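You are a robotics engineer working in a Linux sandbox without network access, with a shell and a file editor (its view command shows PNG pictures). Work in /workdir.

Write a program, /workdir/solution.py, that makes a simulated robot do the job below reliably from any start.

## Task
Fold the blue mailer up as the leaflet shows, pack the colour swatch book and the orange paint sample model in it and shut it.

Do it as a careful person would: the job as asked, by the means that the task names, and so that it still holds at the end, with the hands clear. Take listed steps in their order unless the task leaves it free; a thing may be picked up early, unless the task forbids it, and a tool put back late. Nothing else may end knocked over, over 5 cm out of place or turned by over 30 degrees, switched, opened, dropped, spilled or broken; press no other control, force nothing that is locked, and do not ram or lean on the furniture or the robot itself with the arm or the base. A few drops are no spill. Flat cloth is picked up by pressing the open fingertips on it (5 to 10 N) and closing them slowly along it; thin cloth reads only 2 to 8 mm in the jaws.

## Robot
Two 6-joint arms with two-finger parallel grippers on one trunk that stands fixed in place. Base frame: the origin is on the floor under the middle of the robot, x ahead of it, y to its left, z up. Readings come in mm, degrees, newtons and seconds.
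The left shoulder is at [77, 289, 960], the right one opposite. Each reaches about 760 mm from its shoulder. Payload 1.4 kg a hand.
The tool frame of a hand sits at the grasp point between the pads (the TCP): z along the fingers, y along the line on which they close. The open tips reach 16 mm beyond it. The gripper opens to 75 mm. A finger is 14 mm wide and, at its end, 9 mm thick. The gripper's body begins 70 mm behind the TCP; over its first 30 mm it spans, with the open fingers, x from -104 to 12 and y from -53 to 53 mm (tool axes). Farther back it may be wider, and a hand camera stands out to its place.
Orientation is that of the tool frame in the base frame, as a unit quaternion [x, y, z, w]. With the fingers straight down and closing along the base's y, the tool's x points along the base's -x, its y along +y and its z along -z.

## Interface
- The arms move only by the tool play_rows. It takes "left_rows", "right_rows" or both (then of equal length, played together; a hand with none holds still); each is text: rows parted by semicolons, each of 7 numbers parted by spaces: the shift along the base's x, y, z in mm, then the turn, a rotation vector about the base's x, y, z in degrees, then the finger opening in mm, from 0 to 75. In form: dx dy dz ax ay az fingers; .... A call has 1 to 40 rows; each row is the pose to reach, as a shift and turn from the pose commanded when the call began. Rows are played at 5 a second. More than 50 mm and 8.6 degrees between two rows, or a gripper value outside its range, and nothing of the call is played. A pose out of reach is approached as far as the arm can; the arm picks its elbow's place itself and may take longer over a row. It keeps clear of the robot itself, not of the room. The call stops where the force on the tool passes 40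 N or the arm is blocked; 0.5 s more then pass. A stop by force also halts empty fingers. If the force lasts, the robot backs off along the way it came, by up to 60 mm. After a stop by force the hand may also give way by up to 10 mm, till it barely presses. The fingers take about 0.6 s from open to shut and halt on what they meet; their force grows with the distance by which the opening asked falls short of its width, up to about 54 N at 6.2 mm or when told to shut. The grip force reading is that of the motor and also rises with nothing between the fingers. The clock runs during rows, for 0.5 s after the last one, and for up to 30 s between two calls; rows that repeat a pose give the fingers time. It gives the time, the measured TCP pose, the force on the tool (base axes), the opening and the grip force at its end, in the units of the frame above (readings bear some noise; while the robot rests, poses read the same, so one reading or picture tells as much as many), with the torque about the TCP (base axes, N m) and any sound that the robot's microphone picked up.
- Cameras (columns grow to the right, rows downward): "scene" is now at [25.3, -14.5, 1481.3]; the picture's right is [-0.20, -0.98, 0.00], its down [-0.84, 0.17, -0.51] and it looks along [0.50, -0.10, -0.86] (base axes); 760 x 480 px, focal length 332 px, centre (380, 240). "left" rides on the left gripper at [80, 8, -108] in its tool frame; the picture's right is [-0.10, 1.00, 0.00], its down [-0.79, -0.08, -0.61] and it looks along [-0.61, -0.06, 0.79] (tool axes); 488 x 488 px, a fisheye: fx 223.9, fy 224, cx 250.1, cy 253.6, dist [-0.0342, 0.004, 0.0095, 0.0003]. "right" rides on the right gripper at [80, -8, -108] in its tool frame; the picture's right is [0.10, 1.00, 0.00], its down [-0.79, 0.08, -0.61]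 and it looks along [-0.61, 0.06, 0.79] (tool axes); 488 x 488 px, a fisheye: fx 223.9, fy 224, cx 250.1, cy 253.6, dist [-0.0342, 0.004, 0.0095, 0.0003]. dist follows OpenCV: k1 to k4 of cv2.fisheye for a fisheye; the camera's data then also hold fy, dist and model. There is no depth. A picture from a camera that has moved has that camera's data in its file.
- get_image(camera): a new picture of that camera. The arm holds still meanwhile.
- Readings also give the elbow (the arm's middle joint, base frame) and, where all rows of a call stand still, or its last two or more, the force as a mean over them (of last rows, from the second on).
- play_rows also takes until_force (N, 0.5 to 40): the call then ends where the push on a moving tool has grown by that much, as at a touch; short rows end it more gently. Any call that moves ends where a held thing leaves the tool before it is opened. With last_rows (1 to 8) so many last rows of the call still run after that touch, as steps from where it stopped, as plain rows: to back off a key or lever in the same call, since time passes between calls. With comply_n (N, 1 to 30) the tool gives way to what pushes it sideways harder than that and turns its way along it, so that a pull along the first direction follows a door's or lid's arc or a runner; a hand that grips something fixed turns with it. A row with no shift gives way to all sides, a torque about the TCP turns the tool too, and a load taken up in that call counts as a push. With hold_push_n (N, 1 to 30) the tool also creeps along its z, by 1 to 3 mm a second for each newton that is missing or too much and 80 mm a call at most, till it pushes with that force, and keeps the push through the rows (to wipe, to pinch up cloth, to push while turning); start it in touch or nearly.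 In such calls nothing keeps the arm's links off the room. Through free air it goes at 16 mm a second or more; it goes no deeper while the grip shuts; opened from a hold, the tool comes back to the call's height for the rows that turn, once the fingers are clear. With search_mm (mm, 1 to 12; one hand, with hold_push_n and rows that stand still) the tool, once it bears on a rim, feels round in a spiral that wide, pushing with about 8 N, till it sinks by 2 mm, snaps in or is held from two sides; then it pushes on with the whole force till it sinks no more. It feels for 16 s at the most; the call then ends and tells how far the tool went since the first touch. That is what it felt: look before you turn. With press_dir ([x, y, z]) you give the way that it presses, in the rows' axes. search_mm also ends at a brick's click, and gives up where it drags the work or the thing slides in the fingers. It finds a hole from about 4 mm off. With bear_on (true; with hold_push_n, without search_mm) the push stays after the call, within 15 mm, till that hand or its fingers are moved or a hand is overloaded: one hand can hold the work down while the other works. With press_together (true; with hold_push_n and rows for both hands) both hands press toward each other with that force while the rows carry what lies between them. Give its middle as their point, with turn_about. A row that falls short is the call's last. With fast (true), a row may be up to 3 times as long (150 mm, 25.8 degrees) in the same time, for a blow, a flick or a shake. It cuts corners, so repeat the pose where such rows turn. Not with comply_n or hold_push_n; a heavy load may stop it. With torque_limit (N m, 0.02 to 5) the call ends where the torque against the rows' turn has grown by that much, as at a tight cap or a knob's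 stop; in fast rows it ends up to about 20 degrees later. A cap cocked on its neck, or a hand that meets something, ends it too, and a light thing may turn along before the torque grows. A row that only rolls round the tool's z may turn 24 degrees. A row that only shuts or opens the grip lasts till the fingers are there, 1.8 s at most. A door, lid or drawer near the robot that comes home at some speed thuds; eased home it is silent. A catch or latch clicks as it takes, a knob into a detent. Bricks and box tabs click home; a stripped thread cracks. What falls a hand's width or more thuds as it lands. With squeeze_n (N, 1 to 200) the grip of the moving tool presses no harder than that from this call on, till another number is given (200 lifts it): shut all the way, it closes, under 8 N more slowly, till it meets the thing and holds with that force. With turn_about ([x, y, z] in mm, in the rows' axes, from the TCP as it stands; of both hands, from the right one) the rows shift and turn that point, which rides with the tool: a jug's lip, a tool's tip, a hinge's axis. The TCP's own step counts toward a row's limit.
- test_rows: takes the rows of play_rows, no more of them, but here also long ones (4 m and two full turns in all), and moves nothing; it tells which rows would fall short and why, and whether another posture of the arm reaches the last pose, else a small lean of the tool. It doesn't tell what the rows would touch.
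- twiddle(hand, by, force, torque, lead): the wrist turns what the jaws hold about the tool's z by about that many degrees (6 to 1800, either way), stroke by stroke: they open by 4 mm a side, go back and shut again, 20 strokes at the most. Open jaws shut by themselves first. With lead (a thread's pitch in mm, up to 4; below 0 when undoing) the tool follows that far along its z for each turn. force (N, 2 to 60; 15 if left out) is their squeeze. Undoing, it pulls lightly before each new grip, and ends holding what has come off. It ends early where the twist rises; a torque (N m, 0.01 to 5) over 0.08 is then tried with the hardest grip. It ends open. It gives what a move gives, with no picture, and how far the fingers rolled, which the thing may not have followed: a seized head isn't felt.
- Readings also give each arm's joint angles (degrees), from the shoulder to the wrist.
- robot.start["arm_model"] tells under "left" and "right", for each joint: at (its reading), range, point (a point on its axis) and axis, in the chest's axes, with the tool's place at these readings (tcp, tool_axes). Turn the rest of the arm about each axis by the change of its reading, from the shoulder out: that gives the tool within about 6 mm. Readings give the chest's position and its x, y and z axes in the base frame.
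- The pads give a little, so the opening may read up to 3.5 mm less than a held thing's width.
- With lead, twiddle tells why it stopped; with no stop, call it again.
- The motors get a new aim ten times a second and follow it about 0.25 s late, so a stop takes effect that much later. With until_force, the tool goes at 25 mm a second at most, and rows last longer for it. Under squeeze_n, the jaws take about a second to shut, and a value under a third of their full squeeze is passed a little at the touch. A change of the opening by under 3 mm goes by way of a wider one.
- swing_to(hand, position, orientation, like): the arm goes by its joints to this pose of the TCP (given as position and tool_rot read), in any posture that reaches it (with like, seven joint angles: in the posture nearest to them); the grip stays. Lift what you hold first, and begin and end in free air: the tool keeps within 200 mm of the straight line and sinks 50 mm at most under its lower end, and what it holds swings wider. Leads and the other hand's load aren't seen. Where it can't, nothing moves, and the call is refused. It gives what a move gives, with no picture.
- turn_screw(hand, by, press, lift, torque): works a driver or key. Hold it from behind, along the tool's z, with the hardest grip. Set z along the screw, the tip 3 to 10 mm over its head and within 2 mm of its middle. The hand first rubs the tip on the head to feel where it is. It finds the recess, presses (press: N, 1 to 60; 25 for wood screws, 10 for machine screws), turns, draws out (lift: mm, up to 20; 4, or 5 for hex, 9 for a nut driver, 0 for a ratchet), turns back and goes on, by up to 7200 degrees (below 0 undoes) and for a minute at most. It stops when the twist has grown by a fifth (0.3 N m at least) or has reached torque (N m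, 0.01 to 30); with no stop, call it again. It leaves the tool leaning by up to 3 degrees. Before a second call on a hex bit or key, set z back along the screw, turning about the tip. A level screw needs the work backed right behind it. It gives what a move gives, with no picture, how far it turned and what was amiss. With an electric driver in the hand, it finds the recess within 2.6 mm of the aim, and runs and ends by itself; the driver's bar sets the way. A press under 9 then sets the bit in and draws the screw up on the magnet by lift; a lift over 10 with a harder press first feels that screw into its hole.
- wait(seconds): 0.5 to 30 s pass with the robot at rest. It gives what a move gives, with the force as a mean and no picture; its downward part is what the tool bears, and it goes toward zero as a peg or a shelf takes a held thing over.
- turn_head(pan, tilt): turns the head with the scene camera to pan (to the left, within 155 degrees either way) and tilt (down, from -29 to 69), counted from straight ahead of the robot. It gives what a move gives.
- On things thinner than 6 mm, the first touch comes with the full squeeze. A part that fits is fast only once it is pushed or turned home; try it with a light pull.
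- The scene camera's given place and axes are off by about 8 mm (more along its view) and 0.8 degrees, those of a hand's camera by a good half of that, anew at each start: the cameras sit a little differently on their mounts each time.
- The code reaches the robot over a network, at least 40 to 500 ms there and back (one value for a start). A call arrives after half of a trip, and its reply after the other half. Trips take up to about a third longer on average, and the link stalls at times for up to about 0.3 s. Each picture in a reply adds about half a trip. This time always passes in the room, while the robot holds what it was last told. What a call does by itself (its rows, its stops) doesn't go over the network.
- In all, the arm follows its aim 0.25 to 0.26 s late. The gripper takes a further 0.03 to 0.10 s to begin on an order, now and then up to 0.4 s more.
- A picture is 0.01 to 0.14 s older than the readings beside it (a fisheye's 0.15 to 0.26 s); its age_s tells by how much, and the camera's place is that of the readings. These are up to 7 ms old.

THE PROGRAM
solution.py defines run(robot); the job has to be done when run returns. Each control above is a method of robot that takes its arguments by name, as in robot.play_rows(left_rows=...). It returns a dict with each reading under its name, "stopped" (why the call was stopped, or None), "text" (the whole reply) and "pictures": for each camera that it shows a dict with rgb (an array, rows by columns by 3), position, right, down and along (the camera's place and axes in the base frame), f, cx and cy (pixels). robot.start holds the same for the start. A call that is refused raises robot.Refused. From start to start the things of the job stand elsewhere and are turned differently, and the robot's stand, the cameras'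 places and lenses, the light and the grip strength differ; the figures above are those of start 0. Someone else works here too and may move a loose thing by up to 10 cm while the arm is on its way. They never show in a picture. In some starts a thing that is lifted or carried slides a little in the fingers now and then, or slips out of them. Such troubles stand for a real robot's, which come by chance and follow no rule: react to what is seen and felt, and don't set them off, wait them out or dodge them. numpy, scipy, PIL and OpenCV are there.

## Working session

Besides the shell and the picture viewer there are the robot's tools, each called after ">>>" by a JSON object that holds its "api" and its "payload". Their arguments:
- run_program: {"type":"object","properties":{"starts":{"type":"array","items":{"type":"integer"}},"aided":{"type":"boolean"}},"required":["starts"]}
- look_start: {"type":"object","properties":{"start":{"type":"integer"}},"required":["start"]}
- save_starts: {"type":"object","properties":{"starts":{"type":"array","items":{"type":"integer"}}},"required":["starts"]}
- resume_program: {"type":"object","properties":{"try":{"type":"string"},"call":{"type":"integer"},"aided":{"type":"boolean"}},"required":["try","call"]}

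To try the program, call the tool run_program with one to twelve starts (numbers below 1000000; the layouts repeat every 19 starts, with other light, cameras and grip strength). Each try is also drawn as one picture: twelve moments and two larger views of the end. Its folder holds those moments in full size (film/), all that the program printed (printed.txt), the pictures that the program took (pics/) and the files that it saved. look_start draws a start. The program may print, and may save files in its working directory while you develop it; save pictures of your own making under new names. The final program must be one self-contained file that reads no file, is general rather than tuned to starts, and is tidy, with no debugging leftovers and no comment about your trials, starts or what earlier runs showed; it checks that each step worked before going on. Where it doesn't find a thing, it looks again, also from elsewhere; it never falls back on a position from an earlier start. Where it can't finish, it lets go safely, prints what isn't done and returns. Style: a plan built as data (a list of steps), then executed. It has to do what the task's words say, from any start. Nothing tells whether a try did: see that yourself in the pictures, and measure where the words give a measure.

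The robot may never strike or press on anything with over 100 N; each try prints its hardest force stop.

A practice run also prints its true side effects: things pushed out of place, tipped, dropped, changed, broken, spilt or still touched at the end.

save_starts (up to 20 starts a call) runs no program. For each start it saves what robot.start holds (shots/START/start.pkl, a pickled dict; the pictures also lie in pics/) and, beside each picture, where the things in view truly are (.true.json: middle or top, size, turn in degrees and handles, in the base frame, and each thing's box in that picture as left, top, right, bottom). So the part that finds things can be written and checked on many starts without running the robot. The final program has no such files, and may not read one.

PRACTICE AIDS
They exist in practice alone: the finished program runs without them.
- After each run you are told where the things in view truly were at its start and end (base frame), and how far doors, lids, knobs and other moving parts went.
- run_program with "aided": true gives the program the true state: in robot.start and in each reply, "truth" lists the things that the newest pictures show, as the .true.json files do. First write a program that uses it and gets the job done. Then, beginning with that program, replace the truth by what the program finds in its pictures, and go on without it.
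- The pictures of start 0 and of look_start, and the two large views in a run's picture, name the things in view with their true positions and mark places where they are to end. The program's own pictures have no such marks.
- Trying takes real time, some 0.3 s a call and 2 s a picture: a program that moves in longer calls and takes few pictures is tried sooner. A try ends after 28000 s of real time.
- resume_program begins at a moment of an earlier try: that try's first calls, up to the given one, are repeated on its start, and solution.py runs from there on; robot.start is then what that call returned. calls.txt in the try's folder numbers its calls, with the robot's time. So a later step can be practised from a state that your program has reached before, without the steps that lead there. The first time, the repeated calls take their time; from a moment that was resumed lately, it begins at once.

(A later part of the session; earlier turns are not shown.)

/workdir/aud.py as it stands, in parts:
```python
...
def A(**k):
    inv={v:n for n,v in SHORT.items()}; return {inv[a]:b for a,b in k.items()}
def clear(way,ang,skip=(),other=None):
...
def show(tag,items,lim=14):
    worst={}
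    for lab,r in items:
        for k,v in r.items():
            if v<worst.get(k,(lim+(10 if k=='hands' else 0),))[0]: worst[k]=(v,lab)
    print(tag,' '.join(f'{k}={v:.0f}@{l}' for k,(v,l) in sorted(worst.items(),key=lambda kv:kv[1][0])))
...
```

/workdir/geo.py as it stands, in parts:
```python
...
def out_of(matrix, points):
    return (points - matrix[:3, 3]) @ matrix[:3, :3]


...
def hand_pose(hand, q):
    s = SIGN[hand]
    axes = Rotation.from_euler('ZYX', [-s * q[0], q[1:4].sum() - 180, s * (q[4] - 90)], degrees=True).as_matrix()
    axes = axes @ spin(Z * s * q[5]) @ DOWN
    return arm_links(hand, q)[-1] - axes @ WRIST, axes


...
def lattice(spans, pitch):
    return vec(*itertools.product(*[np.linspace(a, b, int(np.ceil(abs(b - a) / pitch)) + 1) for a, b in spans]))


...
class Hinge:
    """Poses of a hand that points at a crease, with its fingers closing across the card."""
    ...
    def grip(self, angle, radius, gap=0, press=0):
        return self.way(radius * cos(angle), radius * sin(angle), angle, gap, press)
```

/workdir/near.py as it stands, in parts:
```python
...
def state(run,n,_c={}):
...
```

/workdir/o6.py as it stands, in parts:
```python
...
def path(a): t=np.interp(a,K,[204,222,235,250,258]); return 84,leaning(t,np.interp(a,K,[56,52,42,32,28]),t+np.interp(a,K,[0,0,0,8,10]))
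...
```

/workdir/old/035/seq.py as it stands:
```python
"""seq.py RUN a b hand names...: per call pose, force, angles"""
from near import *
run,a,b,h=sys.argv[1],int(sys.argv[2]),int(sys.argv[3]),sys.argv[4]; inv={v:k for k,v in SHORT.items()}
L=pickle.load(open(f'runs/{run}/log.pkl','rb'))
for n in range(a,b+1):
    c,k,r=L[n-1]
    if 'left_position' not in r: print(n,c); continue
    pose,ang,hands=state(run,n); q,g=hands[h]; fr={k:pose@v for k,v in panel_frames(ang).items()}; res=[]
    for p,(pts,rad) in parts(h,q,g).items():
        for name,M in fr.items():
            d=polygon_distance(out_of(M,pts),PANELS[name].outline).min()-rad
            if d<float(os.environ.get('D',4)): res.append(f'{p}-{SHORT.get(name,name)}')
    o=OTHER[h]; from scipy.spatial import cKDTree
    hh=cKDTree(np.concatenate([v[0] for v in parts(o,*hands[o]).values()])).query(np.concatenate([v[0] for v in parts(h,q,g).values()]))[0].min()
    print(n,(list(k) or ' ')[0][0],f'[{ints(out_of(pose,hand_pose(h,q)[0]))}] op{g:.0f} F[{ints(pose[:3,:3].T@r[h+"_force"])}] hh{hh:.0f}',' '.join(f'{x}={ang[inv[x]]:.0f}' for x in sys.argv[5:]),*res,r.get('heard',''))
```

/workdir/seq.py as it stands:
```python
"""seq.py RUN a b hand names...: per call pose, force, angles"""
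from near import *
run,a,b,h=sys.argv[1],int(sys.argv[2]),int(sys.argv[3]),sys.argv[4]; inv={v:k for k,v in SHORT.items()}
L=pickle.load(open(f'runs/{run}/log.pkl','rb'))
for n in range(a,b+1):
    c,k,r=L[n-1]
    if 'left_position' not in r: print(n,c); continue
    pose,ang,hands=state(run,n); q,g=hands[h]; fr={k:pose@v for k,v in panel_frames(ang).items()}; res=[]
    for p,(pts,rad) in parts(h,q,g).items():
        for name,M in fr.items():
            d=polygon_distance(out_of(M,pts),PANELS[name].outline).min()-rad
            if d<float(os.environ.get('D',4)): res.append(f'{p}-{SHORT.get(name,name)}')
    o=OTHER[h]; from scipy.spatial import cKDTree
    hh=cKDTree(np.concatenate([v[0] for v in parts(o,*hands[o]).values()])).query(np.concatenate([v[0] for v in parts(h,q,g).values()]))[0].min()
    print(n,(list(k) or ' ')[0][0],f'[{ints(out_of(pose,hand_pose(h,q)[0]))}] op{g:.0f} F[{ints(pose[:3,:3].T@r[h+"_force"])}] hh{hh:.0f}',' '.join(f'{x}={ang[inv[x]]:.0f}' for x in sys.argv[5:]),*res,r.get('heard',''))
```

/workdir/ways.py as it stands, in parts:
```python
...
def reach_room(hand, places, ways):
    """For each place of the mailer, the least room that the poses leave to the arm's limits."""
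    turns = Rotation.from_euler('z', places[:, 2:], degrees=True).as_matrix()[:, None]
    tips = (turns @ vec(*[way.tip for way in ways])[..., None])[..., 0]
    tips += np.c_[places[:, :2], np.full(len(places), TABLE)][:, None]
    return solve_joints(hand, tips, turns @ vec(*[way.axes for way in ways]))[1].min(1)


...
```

```bash
cd /workdir && set -f; ./lg 036 61,29 '== right side'; for s in 61 19 29 24 25 33 26 27 31 37; do echo "# $s"; grep -E "abut| lift |scoop" runs/036_start$s/log.txt | head -7 | cut -c1-100| sed 's/-0\b/0/g'; done
```

```text
# 036_start61
298 == right side | 
304 look right 0.00 [0.8 1.2 2.5]
309 picked r[464 79 93] F[1 3 -1] op35 | 
315 SET r[1 -6 10] F[2 -3 2] op35 err[1 5 y2] | F=88 B=83 lid=-3 lfe=89 lbe=89 lo=90 lt=82 li=97 rfe=89 rbe=89 ro=90 rt=88 ri=91 col[0 -10 10 y-1 t0] ora[392 75 12 y-98 
318 == book | col[0 -8 10 y0 t0] ora[388 98 12 y-96 t0]
321 look right 0.00 [-3.7 1.6 2.4]
326 picked r[387 95 93] F[1 0 -2] op38 | 
332 SET r[0 -3 30] F[-3 3 2] op38 | F=88 B=83 lid=-3 lfe=89 lbe=89 lo=90 lt=82 li=97 rfe=89 rbe=89 ro=90 rt=88 ri=91 col[0 -8 10 y0 t0] ora[4 -3 28 y1 t1]
335 == model | col[0 -8 10 y0 t0] ora[4 -3 27 y1 t0]
339 pinch l[-37 70 147] F[0 0 1] op2 | 
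356 wing held r[41 36 120] F[2 -2 1] op0 err[0 2 y-1] | B=86 lid=3 rw=154
361 == right wing | rw=91
370 pinch r[36 61 151] F[0 -1 1] op2 | lid=0
386 wing held l[-42 36 120] F[-1 0 0] op0 | lw=154
391 == left wing | lw=91
395 lid 62 r[32 -22 107] F[-1 0 5] op2 err[0 3 y1] | B=90 lid=61
402 lid rest l[-69 36 136] F[0 -1 0] op0 | lid=34
410 lid down l[-35 8 66] F[1 0 8] op0 err[2 -5 y2] | lid=88
412 look right 0.81 [ 7.7 0.4 -6.7]
421 flap held r[29 -74 41] F[4 -7 7] op0 | F=91 fl=52
425 == flap | lid=54 fl=27
432 backstop l[15 114 1] F[0 1 13] op75 | 
439 tuck 51 47 r37 r[1 -71 122] F[0 -1 0] op0 | lid=58
443 tuck 48 73 r20 r[2 -55 114] F[0 -1 1] op0 | lid=61
447 tuck 46 99 r20 r[2 -36 117] F[1 -1 -1] op0 | 
450 tuck 46 116 r20 r[2 -33 113] F[1 -2 1] op0 | 
451 down 55 r[1 -33 106] F[-1 1 0] op0 | lid=65
452 down 59 r[3 -38 97] F[-1 2 1] op0 | lid=71
453 down 63 r[3 -43 89] F[1 2 1] op0 err[1 -2 y1] | lid=76
454 in r[6 -45 124] F[1 1 -1] op0 err[1 -2 y1] | lid=57
458 == tuck | 
464 backstop l[15 115 2] F[0 2 12] op74 | 
471 tuck 51 47 r37 r[1 -71 122] F[-2 1 1] op0 | 
475 tuck 48 73 r20 r[1 -56 112] F[1 -1 1] op0 | lid=62
479 tuck 46 99 r20 r[2 -37 117] F[1 -3 2] op0 | lid=59
482 tuck 46 116 r20 r[3 -34 116] F[0 -1 0] op0 | 
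483 down 55 r[2 -33 105] F[0 -1 3] op0 | lid=66
484 down 59 r[1 -38 97] F[-1 1 2] op0 | lid=71
485 down 63 r[2 -43 89] F[-2 2 2] op0 err[2 -2 y0] | lid=76
486 in r[5 -45 122] F[1 0 -2] op0 err[2 -2 y0] | lid=58
490 == tuck | 
FAILED Trouble('gave up tuck') ['whole:28']
490 END | F=91 B=91 lid=58 fl=27 lfe=89 lbe=89 lo=90 lt=82 li=97 lw=91 rfe=90 rbe=90 ro=90 rt=88 ri=92 rw=91 col[0 -4 10 y-3 t0] ora[4 1 27 y-2 t0]
t 814.2
marks front:6 back:48 set back:78 lback ear:89 lfront ear:112 lraise:141 lside:160 rback ear:193 rfront ear:223 rraise:250 rside:269 book:299 model:319 rwing:336 lwing:36
# 036_start29
326 == right side | 
339 picked r[362 4 93] F[-2 -5 -2] op35 | lid=1
345 SET r[-13 27 51] F[1 -4 4] op35 z6 t7 | F=88 B=87 lid=4 lfe=89 lbe=89 lo=90 lt=86 li=93 rfe=89 rbe=89 ro=90 rt=81 ri=98 col[-15 26 56 y-1 t8] ora[341 -67
348 == book | lid=1 col[-15 28 10 y-1 t0] ora[342 -66 12 y-11 t0]
356 picked r[341 -68 94] F[-1 -2 -2] op38 | 
362 SET r[-10 19 56] F[0 1 2] op38 z2 t2 | F=88 B=87 lfe=89 lbe=89 lo=90 lt=86 li=93 rfe=89 rbe=89 ro=90 rt=81 ri=98 col[-15 28 11 y-1 t2] ora[-16 19 56 y-
365 == model | col[-16 27 10 y0 t0] ora[-16 18 27 y-5 t0]
369 pinch l[-35 60 149] F[-1 0 1] op2 | 
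386 wing held r[40 35 120] F[2 -1 0] op0 | rw=160
391 == right wing | rw=95
400 pinch r[36 58 152] F[1 -2 1] op2 | 
417 wing held l[-42 33 119] F[-2 0 1] op0 | lw=151
422 == left wing | lw=89
426 lid 62 r[35 -22 106] F[0 0 5] op2 err[-5 7 y0] | B=91 lid=60
433 lid rest l[-68 30 134] F[0 -1 0] op0 | lid=34
441 lid down l[-35 9 65] F[0 -2 10] op0 err[1 -5 y2] | lid=88
452 flap held r[26 -68 42] F[4 -5 7] op0 err[-3 6 y0] | F=91 fl=54
456 == flap | lid=54 fl=28
463 backstop l[15 112 1] F[1 2 10] op75 err[1 -2 y0] | 
470 tuck 51 48 r36 r[0 -72 118] F[0 0 1] op0 | lid=60
474 tuck 48 74 r20 r[3 -57 115] F[1 -2 0] op0 | 
478 tuck 46 99 r20 r[2 -37 116] F[-1 -1 -1] op0 | 
481 tuck 46 116 r20 r[2 -32 113] F[1 -2 1] op0 | lid=63
482 down 55 r[3 -33 106] F[0 0 2] op0 | lid=67
483 down 59 r[2 -38 97] F[-1 2 0] op0 | lid=72
484 down 63 r[3 -41 89] F[0 1 1] op0 | lid=77
485 in r[4 -44 122] F[-1 1 -2] op0 | lid=58
489 == tuck | 
495 backstop l[16 114 2] F[0 2 11] op75 | 
502 tuck 51 48 r36 r[0 -72 118] F[0 -1 1] op0 | 
506 tuck 48 74 r20 r[3 -56 116] F[1 -2 2] op0 | lid=62
510 tuck 46 99 r20 r[2 -36 116] F[1 -2 2] op0 | 
513 tuck 46 116 r20 r[2 -31 113] F[1 -3 1] op0 | 
514 down 55 r[1 -33 108] F[0 1 1] op0 | lid=66
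515 down 59 r[2 -38 97] F[0 2 3] op0 | lid=72
516 down 63 r[3 -42 89] F[0 1 2] op0 err[2 -2 y0] | lid=78
517 in r[5 -46 121] F[1 -1 -1] op0 err[2 -2 y0] | lid=58
521 == tuck | 
FAILED Trouble('gave up tuck') ['whole:28']
521 END | F=91 B=91 lid=58 fl=28 lfe=90 lbe=89 lo=90 lt=86 li=94 lw=89 rfe=90 rbe=90 ro=90 rt=81 ri=98 rw=95 col[-13 32 10 y-3 t0] ora[-14 23 27 y-8 t0]
t 850.2
marks front:6 back:57 set back:87 lback ear:98 lfront ear:121 lraise:150 lside:169 rback ear:205 rfront ear:254 rraise:275 rside:294 book:327 model:349 rwing:366 lwing:39
18:20
# 61
16 abut l[-55 -83 0] F[1 -1 19] op75 err[0 0 y0] | 
17 lift 0.1 l[-55 -69 21] F[-1 -5 19] op55 err[0 -2 y0] | 
30 abut l[-56 -82 0] F[0 -1 19] op75 err[0 0 y0] | 
31 lift 6.2 l[-57 -71 23] F[-1 -6 19] op57 err[1 -1 y1] | F=46
40 scoop 20 l[-54 -80 19] F[0 -1 0] op40 err[0 0 y0] | F=20
# 19
16 abut l[-60 -81 0] F[0 -1 16] op75 err[0 0 y0] | 
17 lift 0.0 l[-60 -61 17] F[-1 -4 16] op54 err[-1 -1 y0] | F=4
27 abut l[-59 -81 -3] F[-1 -1 18] op75 err[0 0 y0] | 
29 lift 0.0 l[-62 -64 13] F[-1 -4 19] op54 err[0 -4 y1] | F=23
38 scoop 23 l[-52 -89 20] F[-1 -5 5] op40 err[0 0 y0] | 
# 29
16 abut l[-52 -84 3] F[0 0 20] op75 err[0 0 y0] | 
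17 lift 5.9 l[-50 -73 23] F[0 -5 20] op60 err[-1 -4 y1] | F=40
27 abut l[-50 -84 3] F[0 -1 22] op75 err[0 0 y0] | F=16
28 lift 7.7 l[-49 -71 23] F[0 -5 21] op58 err[0 -2 y0] | F=53
49 scoop 24 l[-55 -88 20] F[3 -14 14] op40 err[0 0 y0] | 
# 24
16 abut l[-56 -84 0] F[0 0 19] op75 err[0 0 y0] | 
17 lift 0.1 l[-55 -72 18] F[1 -6 16] op54 err[0 2 y-1] | F=16
27 abut l[-56 -84 -1] F[0 0 17] op75 err[0 0 y0] | 
28 lift 0.1 l[-55 -74 18] F[1 -6 17] op55 err[-1 -1 y0] | 
38 abut l[-56 -84 -1] F[-2 0 20] op74 err[0 0 y0] | 
39 lift 1.1 l[-55 -74 19] F[1 -6 18] op56 err[0 -2 y1] | F=57
48 scoop 24 l[-56 -74 23] F[0 -1 -2] op40 err[1 1 y0] | F=26
# 25
16 abut l[-59 -85 0] F[0 -1 19] op75 err[0 0 y0] | 
17 lift 0.2 l[-63 -77 15] F[-1 -6 17] op55 err[-1 -3 y0] | 
30 abut l[-58 -85 0] F[1 -1 20] op75 err[0 0 y0] | 
31 lift 0.1 l[-62 -77 15] F[-1 -6 17] op55 err[1 -2 y1] | 
44 abut l[-60 -85 0] F[2 -1 20] op75 err[0 0 y0] | 
45 lift 0.1 l[-63 -77 15] F[-1 -5 17] op54 err[0 -2 y1] | 
58 abut l[-60 -85 0] F[1 -1 18] op75 err[0 0 y0] | 
# 33
19 abut l[-52 -80 0] F[0 0 19] op75 err[0 0 y0] | 
20 lift 0.1 l[-56 -74 16] F[-2 -5 16] op54 err[1 -1 y0] | 
36 abut l[-53 -81 1] F[1 -2 21] op75 err[0 0 y0] | 
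37 lift 0.1 l[-56 -78 16] F[-2 -6 17] op54 err[1 -1 y0] | 
53 abut l[-54 -81 0] F[0 -2 19] op75 err[0 0 y0] | 
54 lift 0.1 l[-57 -80 16] F[-2 -6 17] op56 err[1 -1 y0] | 
67 abut l[-53 -82 1] F[1 0 22] op75 err[0 0 y0] | 
# 26
16 abut l[-58 -81 0] F[0 -1 18] op75 err[0 0 y0] | 
17 lift 8.9 l[-57 -72 20] F[1 -5 18] op62 err[0 -4 y0] | F=42
27 abut l[-61 -79 -1] F[1 -1 18] op75 err[0 0 y0] | F=17
28 lift 5.0 l[-60 -70 16] F[2 -6 18] op57 err[0 -2 y0] | F=58
37 scoop 24 l[-54 -76 22] F[1 0 0] op40 err[0 0 y0] | F=27
58 scoop 24 l[-54 -66 36] F[0 -1 0] op40 err[0 0 y0] | 
# 27
16 abut l[-48 -80 1] F[1 -1 18] op75 err[1 0 y0] | 
17 lift 7.5 l[-50 -65 25] F[2 -4 21] op58 err[0 -2 y0] | F=53
26 scoop 24 l[-58 -84 22] F[0 -3 3] op40 err[0 0 y0] | F=24
# 31
16 abut l[-60 -84 2] F[0 0 20] op75 err[0 0 y0] | 
17 lift 0.0 l[-62 -71 20] F[-1 -5 18] op55 err[0 -2 y0] | 
30 abut l[-60 -85 2] F[0 0 20] op75 err[0 0 y0] | 
31 lift 7.6 l[-63 -76 20] F[0 -6 19] op59 err[0 -3 y0] | F=39
41 abut l[-60 -87 1] F[0 0 20] op75 err[0 0 y0] | F=16
42 lift 3.5 l[-62 -77 19] F[0 -6 18] op57 err[0 -3 y1] | F=48
51 scoop 21 l[-55 -83 20] F[-2 -6 4] op40 err[0 0 y0] | F=21
# 37
16 abut l[-56 -76 -5] F[1 -5 15] op75 err[1 3 y0] | 
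17 lift 0.0 l[-63 -61 12] F[-3 -4 16] op54 err[1 1 y0] | 
30 abut l[-57 -78 -5] F[0 -5 15] op75 err[0 2 y0] | 
31 lift 0.1 l[-64 -63 13] F[-3 -4 16] op55 err[1 1 y0] | 
44 abut l[-58 -79 -5] F[0 -5 16] op75 err[1 1 y-1] | 
45 lift 0.0 l[-65 -64 13] F[-3 -4 17] op55 err[1 0 y-1] | 
58 abut l[-55 -82 -2] F[-2 -2 19] op75 err[0 0 y0] | 
```

```bash
cd /workdir; for r in runs/03[2-5]_start*; do echo -n "$(basename $r | sed 's/_start/:/') "; grep -E " squeezed | lift " $r/log.txt | head -2 | sed -E 's/^[0-9]+ //; s/F\[[^]]*\]//; s/-0\b/0/g; s/ y-?[0-9]\]/]/' | tr '\n' ' ' | tr -s ' '; echo; done
```

```text
032:4 
033:19 
034:19 squeezed 7.3 l[-58 -86 -1] op62 err[0 -4] | lift 8.3 l[-59 -70 16] op56 err[0 -4] | F=41 
034:24 squeezed 10.8 l[-58 -87 -1] op62 err[0 -4] | lift 8.4 l[-56 -78 21] op57 err[0 -4] | F=43 
034:25 squeezed 11.1 l[-58 -90 -1] op59 err[0 -6] | lift 8.1 l[-63 -81 17] op56 err[0 -5] | F=40 
034:28 squeezed 8.5 l[-55 -88 -1] op62 err[-1 -7] | lift 0.0 l[-56 -63 10] op21 err[0 -6] | F=18 
034:29 squeezed 7.1 l[-50 -88 2] op62 err[-1 -5] | lift 7.8 l[-48 -76 23] op57 err[-1 -4] | F=40 
034:31 squeezed 9.6 l[-59 -89 1] op62 err[1 -7] | lift 0.1 l[-63 -60 4] op2 err[1 -8] | F=3 
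034:37 squeezed 13.1 l[-54 -82 -4] op66 err[0 -2] | lift 13.4 l[-59 -71 13] op51 err[2 5] | F=44 
034:61 squeezed 7.8 l[-55 -87 -1] op62 err[-1 -5] | lift 8.5 l[-56 -75 23] op56 err[-1 -5] | F=47 
035:19 squeezed 8.1 l[-59 -85 -1] op62 err[0 -4] | lift 7.8 l[-60 -70 16] op54 err[0 -3] | F=41 
035:24 squeezed 2.9 l[-57 -87 -1] op61 err[0 -3] | lift 8.4 l[-56 -78 20] op56 err[0 -3] | F=42 
035:25 squeezed 13.6 l[-59 -90 0] op58 err[0 -5] | lift 7.6 l[-64 -82 17] op55 err[0 -5] | F=40 
035:26 squeezed 5.6 l[-62 -86 0] op62 err[-1 -4] | lift 7.5 l[-61 -76 19] op56 err[-1 -4] | F=39 
035:27 squeezed 9.8 l[-48 -85 0] op65 err[1 -3] | lift 9.0 l[-50 -72 21] op57 err[0 -2] | F=42 
035:28 squeezed 8.9 l[-55 -86 -1] op63 err[-1 -4] | lift 8.1 l[-58 -74 23] op55 err[-1 -4] | F=47 
035:29 squeezed 8.0 l[-51 -88 2] op62 err[-1 -5] | lift 7.7 l[-49 -76 23] op57 err[-1 -4] | F=40 
035:33 squeezed 3.5 l[-51 -88 -2] op57 err[-1 -6] | lift 38.1 l[-53 -63 -2] op0 err[2 -9] | 
035:37 squeezed 12.0 l[-54 -82 -4] op66 err[0 -2] | lift 8.9 l[-62 -71 14] op56 err[2 1] | F=47 
035:61 squeezed 8.7 l[-55 -88 -1] op62 err[-1 -5] | lift 9.0 l[-57 -75 23] op56 err[-1 -4] | F=47 grep: runs/032_start4/log.txt: No such file or directory
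grep: runs/033_start19/log.txt: No such file or directory
```

```bash
cd /workdir && set -f; ./lg 036 19,24,26,27,31 '== set back' | grep -v -E "^[0-9]+ (upright|look . 0.9|roll 160)" | cut -c1-150
```

```text
# 036_start19
86 == set back | B=80 lid=1 rbe=-1
91 look left 0.81 [ 3.5 4.2 12.3]
103 ear held l[-56 30 32] F[-1 -2 0] op0 err[1 -6 y0] z1 t1 | B=72 lbe=142
108 look left 0.83 [ 8. -3.6 -4.8]
109 == left back ear | lbe=84
116 pinch r[52 -60 24] F[1 -1 1] op2 | B=75 fl=0
132 ear held l[-60 -22 29] F[-1 0 1] op0 | F=88 lfe=139
137 == left front ear | lfe=82
153 side up l[-90 -15 97] F[-1 0 0] op0 | lfe=89 lbe=87 lo=83 lt=11 li=4
156 == left raise | lfe=86 lbe=84 lo=43 lt=7
163 pinch r[54 90 140] F[0 1 0] op2 | lfe=82
179 look left 0.89 [-13.1 -6.2 -6.4]
179 roll 90 l[-85 -13 60] F[0 -2 2] op65 | F=84 lfe=90 lbe=90 lo=90 lt=93 li=15
186 SOUND heard: click
186 closed l[-86 -15 16] F[2 2 13] op9 | lt=80 li=100
189 LEFT SIDE | F=86 B=91 lfe=89 lbe=90 lo=90 lt=80 li=99 rfe=-9
198 pinch l[-57 52 143] F[0 -1 0] op2 err[2 7 y2] | 
201 look right 0.12 [0.2 -4.4 -8. ]
213 ear held r[81 23 23] F[11 -4 2] op0 err[-11 0 y-1] z18 t20 | F=91 lid=6 lw=4 rfe=-16 rbe=93 ro=4
219 == right back ear z2 t1 | B=84 lw=0 rfe=-8 rbe=59 ro=1
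224 look right 0.34 [-1. 1.4 4.6]
233 ear held r[59 26 31] F[2 -2 1] op0 z10 t10 | lid=1 rbe=144
239 == right back ear z2 t1 | lid=8 rbe=85
246 look left 0.77 [-7.7 4.1 -1.8]
247 pinch l[-27 -12 62] F[-3 -2 19] op0 err[43 45 y2] | lid=0 lt=94 li=86
TROUBLE right front ear the left hand missed the front panel ['fold_ear:294', 'hold_side:277']
252 AFTER | F=91 B=86 lfe=89 lbe=89 lo=90 lt=94 li=86 rfe=-6 rbe=85
253 == right front ear | 
256 pinch l[-41 -24 61] F[-5 -3 16] op0 err[30 26 y0] | 
TROUBLE right front ear the left hand missed the front panel ['fold_ear:294', 'hold_side:277']
261 AFTER | F=91 B=85 lfe=89 lbe=89 lo=90 lt=94 li=85 rfe=-6 rbe=85
262 == right front ear | 
266 pinch l[-42 -29 61] F[-4 -3 13] op0 err[27 21 y1] | 
TROUBLE right raise the left hand missed the front panel ['raise_side:314', 'hold_side:277']
271 AFTER | F=91 B=85 lfe=89 lbe=89 lo=90 lt=94 li=86 rfe=-6 rbe=85
272 == right raise | 
275 pinch l[-43 -28 61] F[-4 -3 12] op0 err[28 22 y-1] | 
TROUBLE right raise the left hand missed the front panel ['raise_side:314', 'hold_side:277']
280 AFTER | F=91 B=85 lfe=89 lbe=89 lo=90 lt=94 li=85 rfe=-6 rbe=85
281 == right raise | 
FAILED Trouble('gave up right raise') ['whole:28']
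281 END | F=91 B=85 lfe=89 lbe=89 lo=90 lt=94 li=85 rfe=-6 rbe=85 col[222 -243 11 y157 t0] ora[249 -173 12 y162 t0]
t 535.0
marks front:6 back:45 set back:76 lback ear:87 lfront ear:110 lraise:138 lside:157 rback ear:190 rfront ear:240 rraise:263
# 036_start24
96 == set back | B=80 lid=1 rbe=-1
113 ear held l[-56 32 36] F[-1 -1 0] op0 err[1 -5 y1] z1 t1 | B=73 lbe=146
119 == left back ear | lbe=86
127 pinch r[54 -59 25] F[0 0 1] op3 | B=78
143 ear held l[-59 -21 30] F[0 0 1] op0 | F=88 lfe=142
148 == left front ear | lfe=84
164 side up l[-89 -14 99] F[-1 1 0] op0 | lfe=89 lbe=89 lo=89 lt=5 li=4
167 == left raise | lfe=86 lbe=86 lo=43 lt=1 li=1
174 pinch r[37 85 148] F[1 -1 0] op2 | 
190 roll 90 l[-78 -16 60] F[-1 -1 2] op65 | lfe=89 lbe=89 lo=86 lt=94 li=10
198 SOUND heard: click
198 closed l[-87 -11 18] F[1 3 12] op9 | lt=81 li=99
201 LEFT SIDE | F=86 B=90 lfe=89 lbe=89 lo=90 lt=81 li=98 rfe=-9
TROUBLE right back ear a pose is out of the right arm's reach ['fold_ear:291', 'settle:87']
208 look scene 0.09 
208 AFTER z65 t31 | F=86 B=90 lid=-4 lfe=89 lbe=89 lo=90 lt=81 li=98 rfe=-9 ro=3
209 look scene 0.10 
209 == right back ear z65 t31 | 
211 look right 0.44 [ 0.2 -1.4 0.9]
TROUBLE right back ear right hand out of reach, approached as far as the arm can: r ['fold_ear:291', 'settle:93']
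215 look scene 0.08 
215 AFTER z45 t30 | F=86 B=90 lid=0 lfe=89 lbe=89 lo=90 lt=81 li=98 rfe=-9
216 look scene 0.09 
216 == right back ear z45 t30 | 
219 look right 0.24 [-1. 1.4 1.2]
TROUBLE right front ear right hand out of reach, approached as far as the arm can: r ['fold_ear:294', 'hold_side:277']
223 look scene 0.08 
223 AFTER z45 t30 | F=86 B=90 lfe=89 lbe=89 lo=90 lt=81 li=98 rfe=-9
224 look scene 0.08 
224 == right front ear z45 t30 | 
226 look right 0.30 [0. -4. 0.1]
TROUBLE right front ear right hand out of reach, approached as far as the arm can: r ['fold_ear:294', 'hold_side:277']
230 look scene 0.08 
230 AFTER z45 t30 | F=86 B=90 lfe=89 lbe=89 lo=90 lt=81 li=98 rfe=-9
231 look scene 0.08 
231 == right front ear z45 t30 | 
234 look right 0.26 [ 0.2 3.1 0. ]
TROUBLE right raise right hand out of reach, approached as far as the arm can: r ['raise_side:314', 'hold_side:277']
238 look scene 0.09 
238 AFTER z45 t30 | F=86 B=90 lfe=89 lbe=89 lo=90 lt=81 li=98 rfe=-9
239 look scene 0.09 
239 == right raise z45 t30 | 
241 look right 0.26 [0.2 0.9 0.3]
TROUBLE right raise right hand out of reach, approached as far as the arm can: r ['raise_side:314', 'hold_side:277']
245 look scene 0.09 
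245 AFTER z45 t30 | F=86 B=90 lfe=89 lbe=89 lo=90 lt=81 li=98 rfe=-9
246 look scene 0.08 
246 == right raise z45 t30 | 
FAILED Trouble('gave up right raise') ['whole:28']
246 END z45 t30 | F=86 B=90 lfe=89 lbe=89 lo=90 lt=81 li=98 rfe=-9 col[-188 -119 11 y50 t0] ora[-129 -166 12 y55 t0]
t 386.4
marks front:6 back:56 set back:86 lback ear:97 lfront ear:120 lraise:149 lside:168 rback ear:202 rfront ear:217 rraise:232
# 036_start26
108 == set back | B=80 lid=2 rbe=-1
125 ear held l[-57 35 36] F[-1 0 0] op0 err[-1 -2 y0] z1 t1 | B=73 lbe=146
131 == left back ear | lid=4 lbe=86
139 pinch r[57 -60 26] F[1 0 0] op2 err[1 -3 y1] | B=77 lid=1
154 ear held l[-59 -21 31] F[0 0 0] op0 | F=88 lfe=144
159 == left front ear | lfe=85
175 side up l[-89 -13 100] F[-1 2 0] op0 z1 t1 | F=90 lfe=89 lbe=89 lo=89 lt=6 li=5
178 == left raise | lfe=85 lbe=86 lo=44 lt=1 li=1
185 pinch r[38 88 146] F[1 0 1] op2 | F=87
201 roll 90 l[-77 -16 64] F[0 -1 1] op65 | lfe=89 lbe=89 lo=85 lt=89 li=10
209 closed l[-87 -15 16] F[2 0 12] op9 | lt=70 li=110
211 SOUND heard: click
211 stroke l[-86 -25 14] F[2 3 12] op10 | lt=86 li=94
215 LEFT SIDE | F=86 B=89 lid=3 lfe=89 lbe=89 lo=90 lt=86 li=94 rfe=-9
224 pinch l[-37 54 149] F[-1 -2 0] op2 z3 t1 | 
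227 look right 0.21 [-5. -4.8 -2.6]
239 ear held r[57 29 43] F[2 -1 0] op0 err[-5 -6 y1] z18 t20 | rbe=149 ro=4
245 == right back ear z2 t1 | rbe=88 ro=1
253 pinch l[-56 -51 27] F[-1 -1 0] op2 err[0 2 y0] | 
269 ear held r[56 -19 40] F[1 0 1] op0 | rfe=141
274 == right front ear | rfe=80 rbe=70
290 side up r[87 -8 104] F[1 0 0] op0 z1 t1 | F=90
293 == right raise z1 t1 | 
308 side up r[85 -9 105] F[1 -1 0] op0 z2 t1 | 
311 == right raise z2 t1 | 
FAILED Trouble('gave up right raise') ['whole:28']
311 END z2 t1 | F=90 B=88 lfe=89 lbe=89 lo=90 lt=86 li=94 rfe=80 rbe=71 col[361 165 11 y-55 t0] ora[301 119 12 y-50 t0]
t 570.1
marks front:6 back:66 set back:98 lback ear:109 lfront ear:132 lraise:160 lside:179 rback ear:216 rfront ear:246 rraise:275
# 036_start27
73 == set back z1 t1 | B=80 lid=1 rbe=-1
90 ear held l[-57 33 36] F[-1 -1 0] op0 z1 t1 | B=73 lbe=146
96 == left back ear | lbe=86
104 pinch r[54 -56 24] F[1 0 0] op2 err[0 -2 y1] | B=77 rfe=-5
120 ear held l[-59 -21 30] F[-1 0 0] op0 | F=89 lfe=139
125 == left front ear | lfe=82
141 side up l[-90 -13 99] F[-1 1 -1] op0 err[2 1 y0] z1 t1 | F=92 lfe=89 lo=87 lt=5 li=4
144 == left raise | lfe=87 lo=45 lt=1 li=1
152 pinch r[55 87 146] F[0 -1 0] op2 | F=87 lfe=83 rfe=-8
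168 roll 90 l[-77 -14 64] F[0 0 1] op65 | lfe=89 lbe=89 lo=86 lt=90 li=11
175 closed l[-86 -11 24] F[1 0 15] op8 | lt=72 li=108
177 SOUND heard: click
TROUBLE left side left hand out of reach, approached as far as the arm can: ro ['roll_side:359', 'go:126']
185 AFTER | F=82 B=89 lfe=90 lbe=90 lo=90 lt=79 li=100 rfe=-8
186 LEFT SIDE | F=82 B=89 lfe=90 lbe=90 lo=90 lt=79 li=100 rfe=-8
190 pinch r[54 55 150] F[-1 1 0] op2 err[0 -2 y0] | 
197 STOP stopped in row 5 (left hand): the force on the tool passed its limit at 40 
TROUBLE right back ear stopped in row 5 (left hand): the force on the tool passed i ['fold_ear:291', 'settle:93']
202 AFTER | F=82 B=89 lfe=90 lbe=90 lo=90 lt=79 li=100 rfe=-8
203 == right back ear | 
206 pinch l[-38 50 147] F[0 -1 0] op2 err[0 -3 y0] | 
209 look right 0.31 [-3.9 0.6 0.9]
221 ear held r[77 29 21] F[9 0 0] op0 err[-12 -12 y-1] z16 t17 | B=84 lid=6 rfe=24 rbe=89 ro=4
227 == right back ear z2 t1 | rfe=11 rbe=51 ro=0
243 ear held r[60 -24 33] F[1 0 1] op0 | rfe=141
248 == right front ear | rfe=83
264 side up r[87 -11 105] F[1 -1 0] op0 err[-1 -6 y1] z2 t1 | rt=40
267 == right raise z1 t1 | rt=34
284 side up r[88 -11 105] F[1 -1 0] op0 err[1 4 y0] | rt=40
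287 == right raise | rt=35
FAILED Trouble('gave up right raise') ['whole:28']
287 END | F=82 B=84 lid=4 lfe=89 lbe=89 lo=90 lt=79 li=100 rfe=83 rbe=52 rt=35 col[305 -131 11 y72 t0] ora[378 -152 12 y77 t0]
t 538.5
marks front:6 back:33 set back:63 lback ear:74 lfront ear:97 lraise:126 lside:145 rback ear:187 rfront ear:228 rraise:249
# 036_start31
101 == set back | B=80 lid=1 rbe=-1
118 ear held l[-59 34 36] F[-1 -1 0] op0 err[0 -3 y0] | B=73 lbe=140
124 == left back ear | lbe=83
132 pinch r[55 -57 26] F[2 0 1] op2 | B=76
148 ear held l[-60 -21 29] F[0 0 0] op0 | F=88 lfe=142
153 == left front ear | lfe=84
169 side up l[-88 -15 100] F[-1 -1 -1] op0 err[0 2 y0] | lfe=90 lbe=89 lo=90 lt=4 li=4
172 == left raise | lfe=85 lbe=83 lo=41 lt=1 li=1
180 pinch r[54 88 147] F[0 0 0] op2 | 
196 roll 90 l[-78 -16 62] F[-1 -1 2] op65 | lfe=89 lbe=89 lo=87 lt=92 li=10
204 SOUND heard: click
205 closed l[-90 -34 7] F[2 2 2] op9 err[-4 -8 y0] | F=83 lo=90 lt=84 li=96
208 LEFT SIDE z1 t1 | F=83 B=89 lfe=89 lbe=89 lo=90 lt=84 li=96 rfe=-9
217 pinch l[-37 57 151] F[0 -1 0] op2 err[0 2 y0] | 
221 look right 0.13 [ -1.7 -6.6 -10.4]
233 ear held r[58 29 39] F[2 -2 0] op0 z16 t17 | rbe=149 ro=3
239 == right back ear | rbe=88
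246 pinch l[-55 -48 33] F[0 0 1] op2 err[-1 8 y0] z1 t1 | 
262 ear held r[59 -19 36] F[1 0 1] op0 | F=89 rfe=138 ro=0
267 == right front ear | rfe=81 rbe=82
283 side up r[88 -7 109] F[1 -1 0] op0 z1 t1 | 
286 == right raise z1 t1 | 
301 side up r[87 -8 107] F[1 -1 0] op0 z1 t1 | 
304 == right raise z1 t1 | 
FAILED Trouble('gave up right raise') ['whole:28']
304 END z1 t1 | F=90 B=88 lfe=89 lbe=89 lo=90 lt=84 li=96 rfe=81 rbe=82 col[371 1 11 y-133 t0] ora[313 50 12 y-128 t0]
t 572.5
marks front:6 back:59 set back:91 lback ear:102 lfront ear:125 lraise:154 lside:173 rback ear:209 rfront ear:240 rraise:268
18:20
```

```bash
cd /workdir && python3 seq.py 036_start61 410 423 right F lid fl | sed 's/-0\b/0/g'; echo; python3 seq.py 036_start61 410 421 left lid | sed 's/-0\b/0/g'| sed -n '1p;7p;11p'; echo; D=6 python3 seq.py 036_start29 340 346 right lid| sed 's/-0\b/0/g'; python3 near.py 036_start29 344; echo;  python3 seq.py 036_start26 276 284 right F ro| sed 's/-0\b/0/g'; grep -n "^27[7-9]\|^28[0-2]" runs/036_start26/calls.txt | cut -c1-100
```

```text
410 l [460 -232 187] op30 F[-1 -1 -1] hh518 F=88 lid=88 fl=0 
411 r [38 -106 110] op0 F[1 0 0] hh133 F=88 lid=88 fl=0 
412 get_image
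413 r [30 -91 71] op0 F[1 -2 0] hh116 F=88 lid=88 fl=0 
414 r [28 -88 68] op0 F[0 0 4] hh113 F=88 lid=88 fl=3 
415 r [27 -87 63] op0 F[2 -3 3] hh112 F=89 lid=88 fl=10 tip-fl 
416 r [28 -84 54] op0 F[4 -5 7] hh111 F=89 lid=87 fl=24 tip-fl 
417 r [28 -79 46] op0 F[3 -5 6] hh107 F=90 lid=86 fl=42 tip-fl 
418 r [28 -77 43] op0 F[2 -4 7] hh106 F=91 lid=86 fl=47 tip-fl 
419 r [28 -76 42] op0 F[3 -6 6] hh105 F=91 lid=86 fl=49 tip-fl 
420 r [29 -75 42] op0 F[6 -8 7] hh105 F=91 lid=86 fl=51 tip-fl 
421 s [29 -75 42] op0 F[4 -6 7] hh105 F=91 lid=86 fl=52 tip-fl 
422 r [112 -104 70] op0 F[-2 2 -2] hh180 F=91 lid=87 fl=27 
423 l [112 -103 70] op0 F[-1 1 0] hh219 F=91 lid=54 fl=27 

410 l [-36 15 66] op0 F[1 0 8] hh518 lid=88 tip-lid 
416 r [-37 15 66] op0 F[-1 -1 12] hh111 lid=87 tip-lid 
420 r [-36 15 66] op0 F[0 -1 10] hh105 lid=86 tip-lid 

340 r [1 -40 89] op35 F[0 3 0] hh189 lid=1 
341 get_image
342 r [0 -14 88] op35 F[-1 5 -1] hh189 lid=1 
343 r [0 -9 78] op35 F[0 1 0] hh191 lid=1 
344 r [-6 9 58] op35 F[0 -1 0] hh197 lid=1 body-lid body-fl 
345 r [-14 26 46] op35 F[1 -4 4] hh195 lid=4 finger-lid root-lid body-lid body-fl motor-fl 
346 r [5 -45 91] op45 F[-3 5 0] hh192 lid=1 
344 F=88 B=87 lfe=89 lbe=89 lo=90 lt=86 li=93 rfe=89 rbe=89 ro=90 rt=81 ri=98
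   left [-278.8   10.5  188. ] []
   right [-5.6  8.8 57.9] ['body-lid 0', 'body-fl 1']

276 r [225 4 65] op0 F[-1 0 1] hh227 F=88 ro=0 
277 get_image
278 l [221 8 8] op0 F[0 -1 0] hh236 F=88 ro=0 
279 r [182 5 -8] op0 F[1 -3 2] hh199 F=88 ro=-5 tip-ri 
280 l [176 9 47] op0 F[1 -1 1] hh188 F=90 ro=1 
281 r [175 -5 49] op0 F[0 1 0] hh186 F=90 ro=1 
282 r [174 -13 50] op0 F[0 0 -1] hh185 F=90 ro=1 
283 r [160 -7 68] op0 F[1 -1 0] hh163 F=90 ro=1 
284 r [147 -7 80] op0 F[1 0 -2] hh146 F=90 ro=1 
277:277 524.5 s get_image
278:278 526.9 s play_rows
279:279 528.2 s play_rows
280:280 530.1 s play_rows
281:281 531.2 s play_rows
282:282 532.1 s play_rows
```

```bash
cd /workdir && cat > o8.py <<'E'
from aud import *
BOX=dict(F=89,B=88,lfe=89,lbe=89,lo=90,lt=85,li=95,rfe=89,rbe=89,ro=90,rt=85,ri=95,lw=90,rw=90)
P=lattice([(320,560),(-40,300),(-140,-30)],12)
def rng(r): Q=P[r>10]; return (round(r.max()),len(Q),P[r.argmax()],Q.min(0) if len(Q) else 0,Q.max(0) if len(Q) else 0)
for h in (RIGHT,LEFT):
 for along,slant in ((10,20),(10,32),(20,32),(36,32),(10,42),(20,42),(0,52)):
  for flip in (-SIGN[h],SIGN[h]):
    hg=Hinge('flap',-along*SIGN[h],-slant*SIGN[h],flip,{'back':88,'lid':0})
    for top in (112,):
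        r=reach_room(h,P,[hg.grip(a,30) for a in (0,60,top)])
        if r.max()>8:
            print(h,along,slant,flip,top,*rng(r))
            if h==RIGHT: show('     ',[(a,clear(hg.grip(a,30,3),A(**BOX,fl=a),('tip-fl','finger-fl'))) for a in (0,60,90,top)],22)
E
python3 o8.py; grep -h "347\|^34[0-5] " runs/036_start29/calls.txt | head -3; python3 - <<'E'
import sys; sys.path.insert(0,'/workdir')
from near import *
for n in (343,344):
    pose,ang,hands=state('036_start29',n); q,g=hands['right']; t,a=hand_pose('right',q); print(out_of(pose,t),(pose[:3,:3].T@a).T.round(2).tolist(),q)
pose,ang,hands=state('036_start61',314); q,g=hands['right']; t,a=hand_pose('right',q); print(out_of(pose,t),(pose[:3,:3].T@a).T.round(2).tolist(),q)
E
```

```text
200 347.3 s play_rows
340 576.1 s play_rows
341 576.3 s get_image
[-0.4 -9.1 77.9] [[0.87, -0.0, -0.49], [0.0, -1.0, 0.01], [-0.49, -0.01, -0.87]] [ 49.7  57.6  53.   55.9  63.3 -61.1]
[-5.6  8.8 57.9] [[0.85, 0.02, -0.52], [-0.01, -1.0, -0.05], [-0.52, 0.05, -0.85]] [ 49.4  59.3  54.9  48.5  63.4 -60.9]
[-6.   2.5 51.1] [[0.86, 0.01, -0.51], [-0.0, -1.0, -0.03], [-0.52, 0.02, -0.86]] [ 49.4  58.6  58.1  42.1  66.8 -48.5]
```

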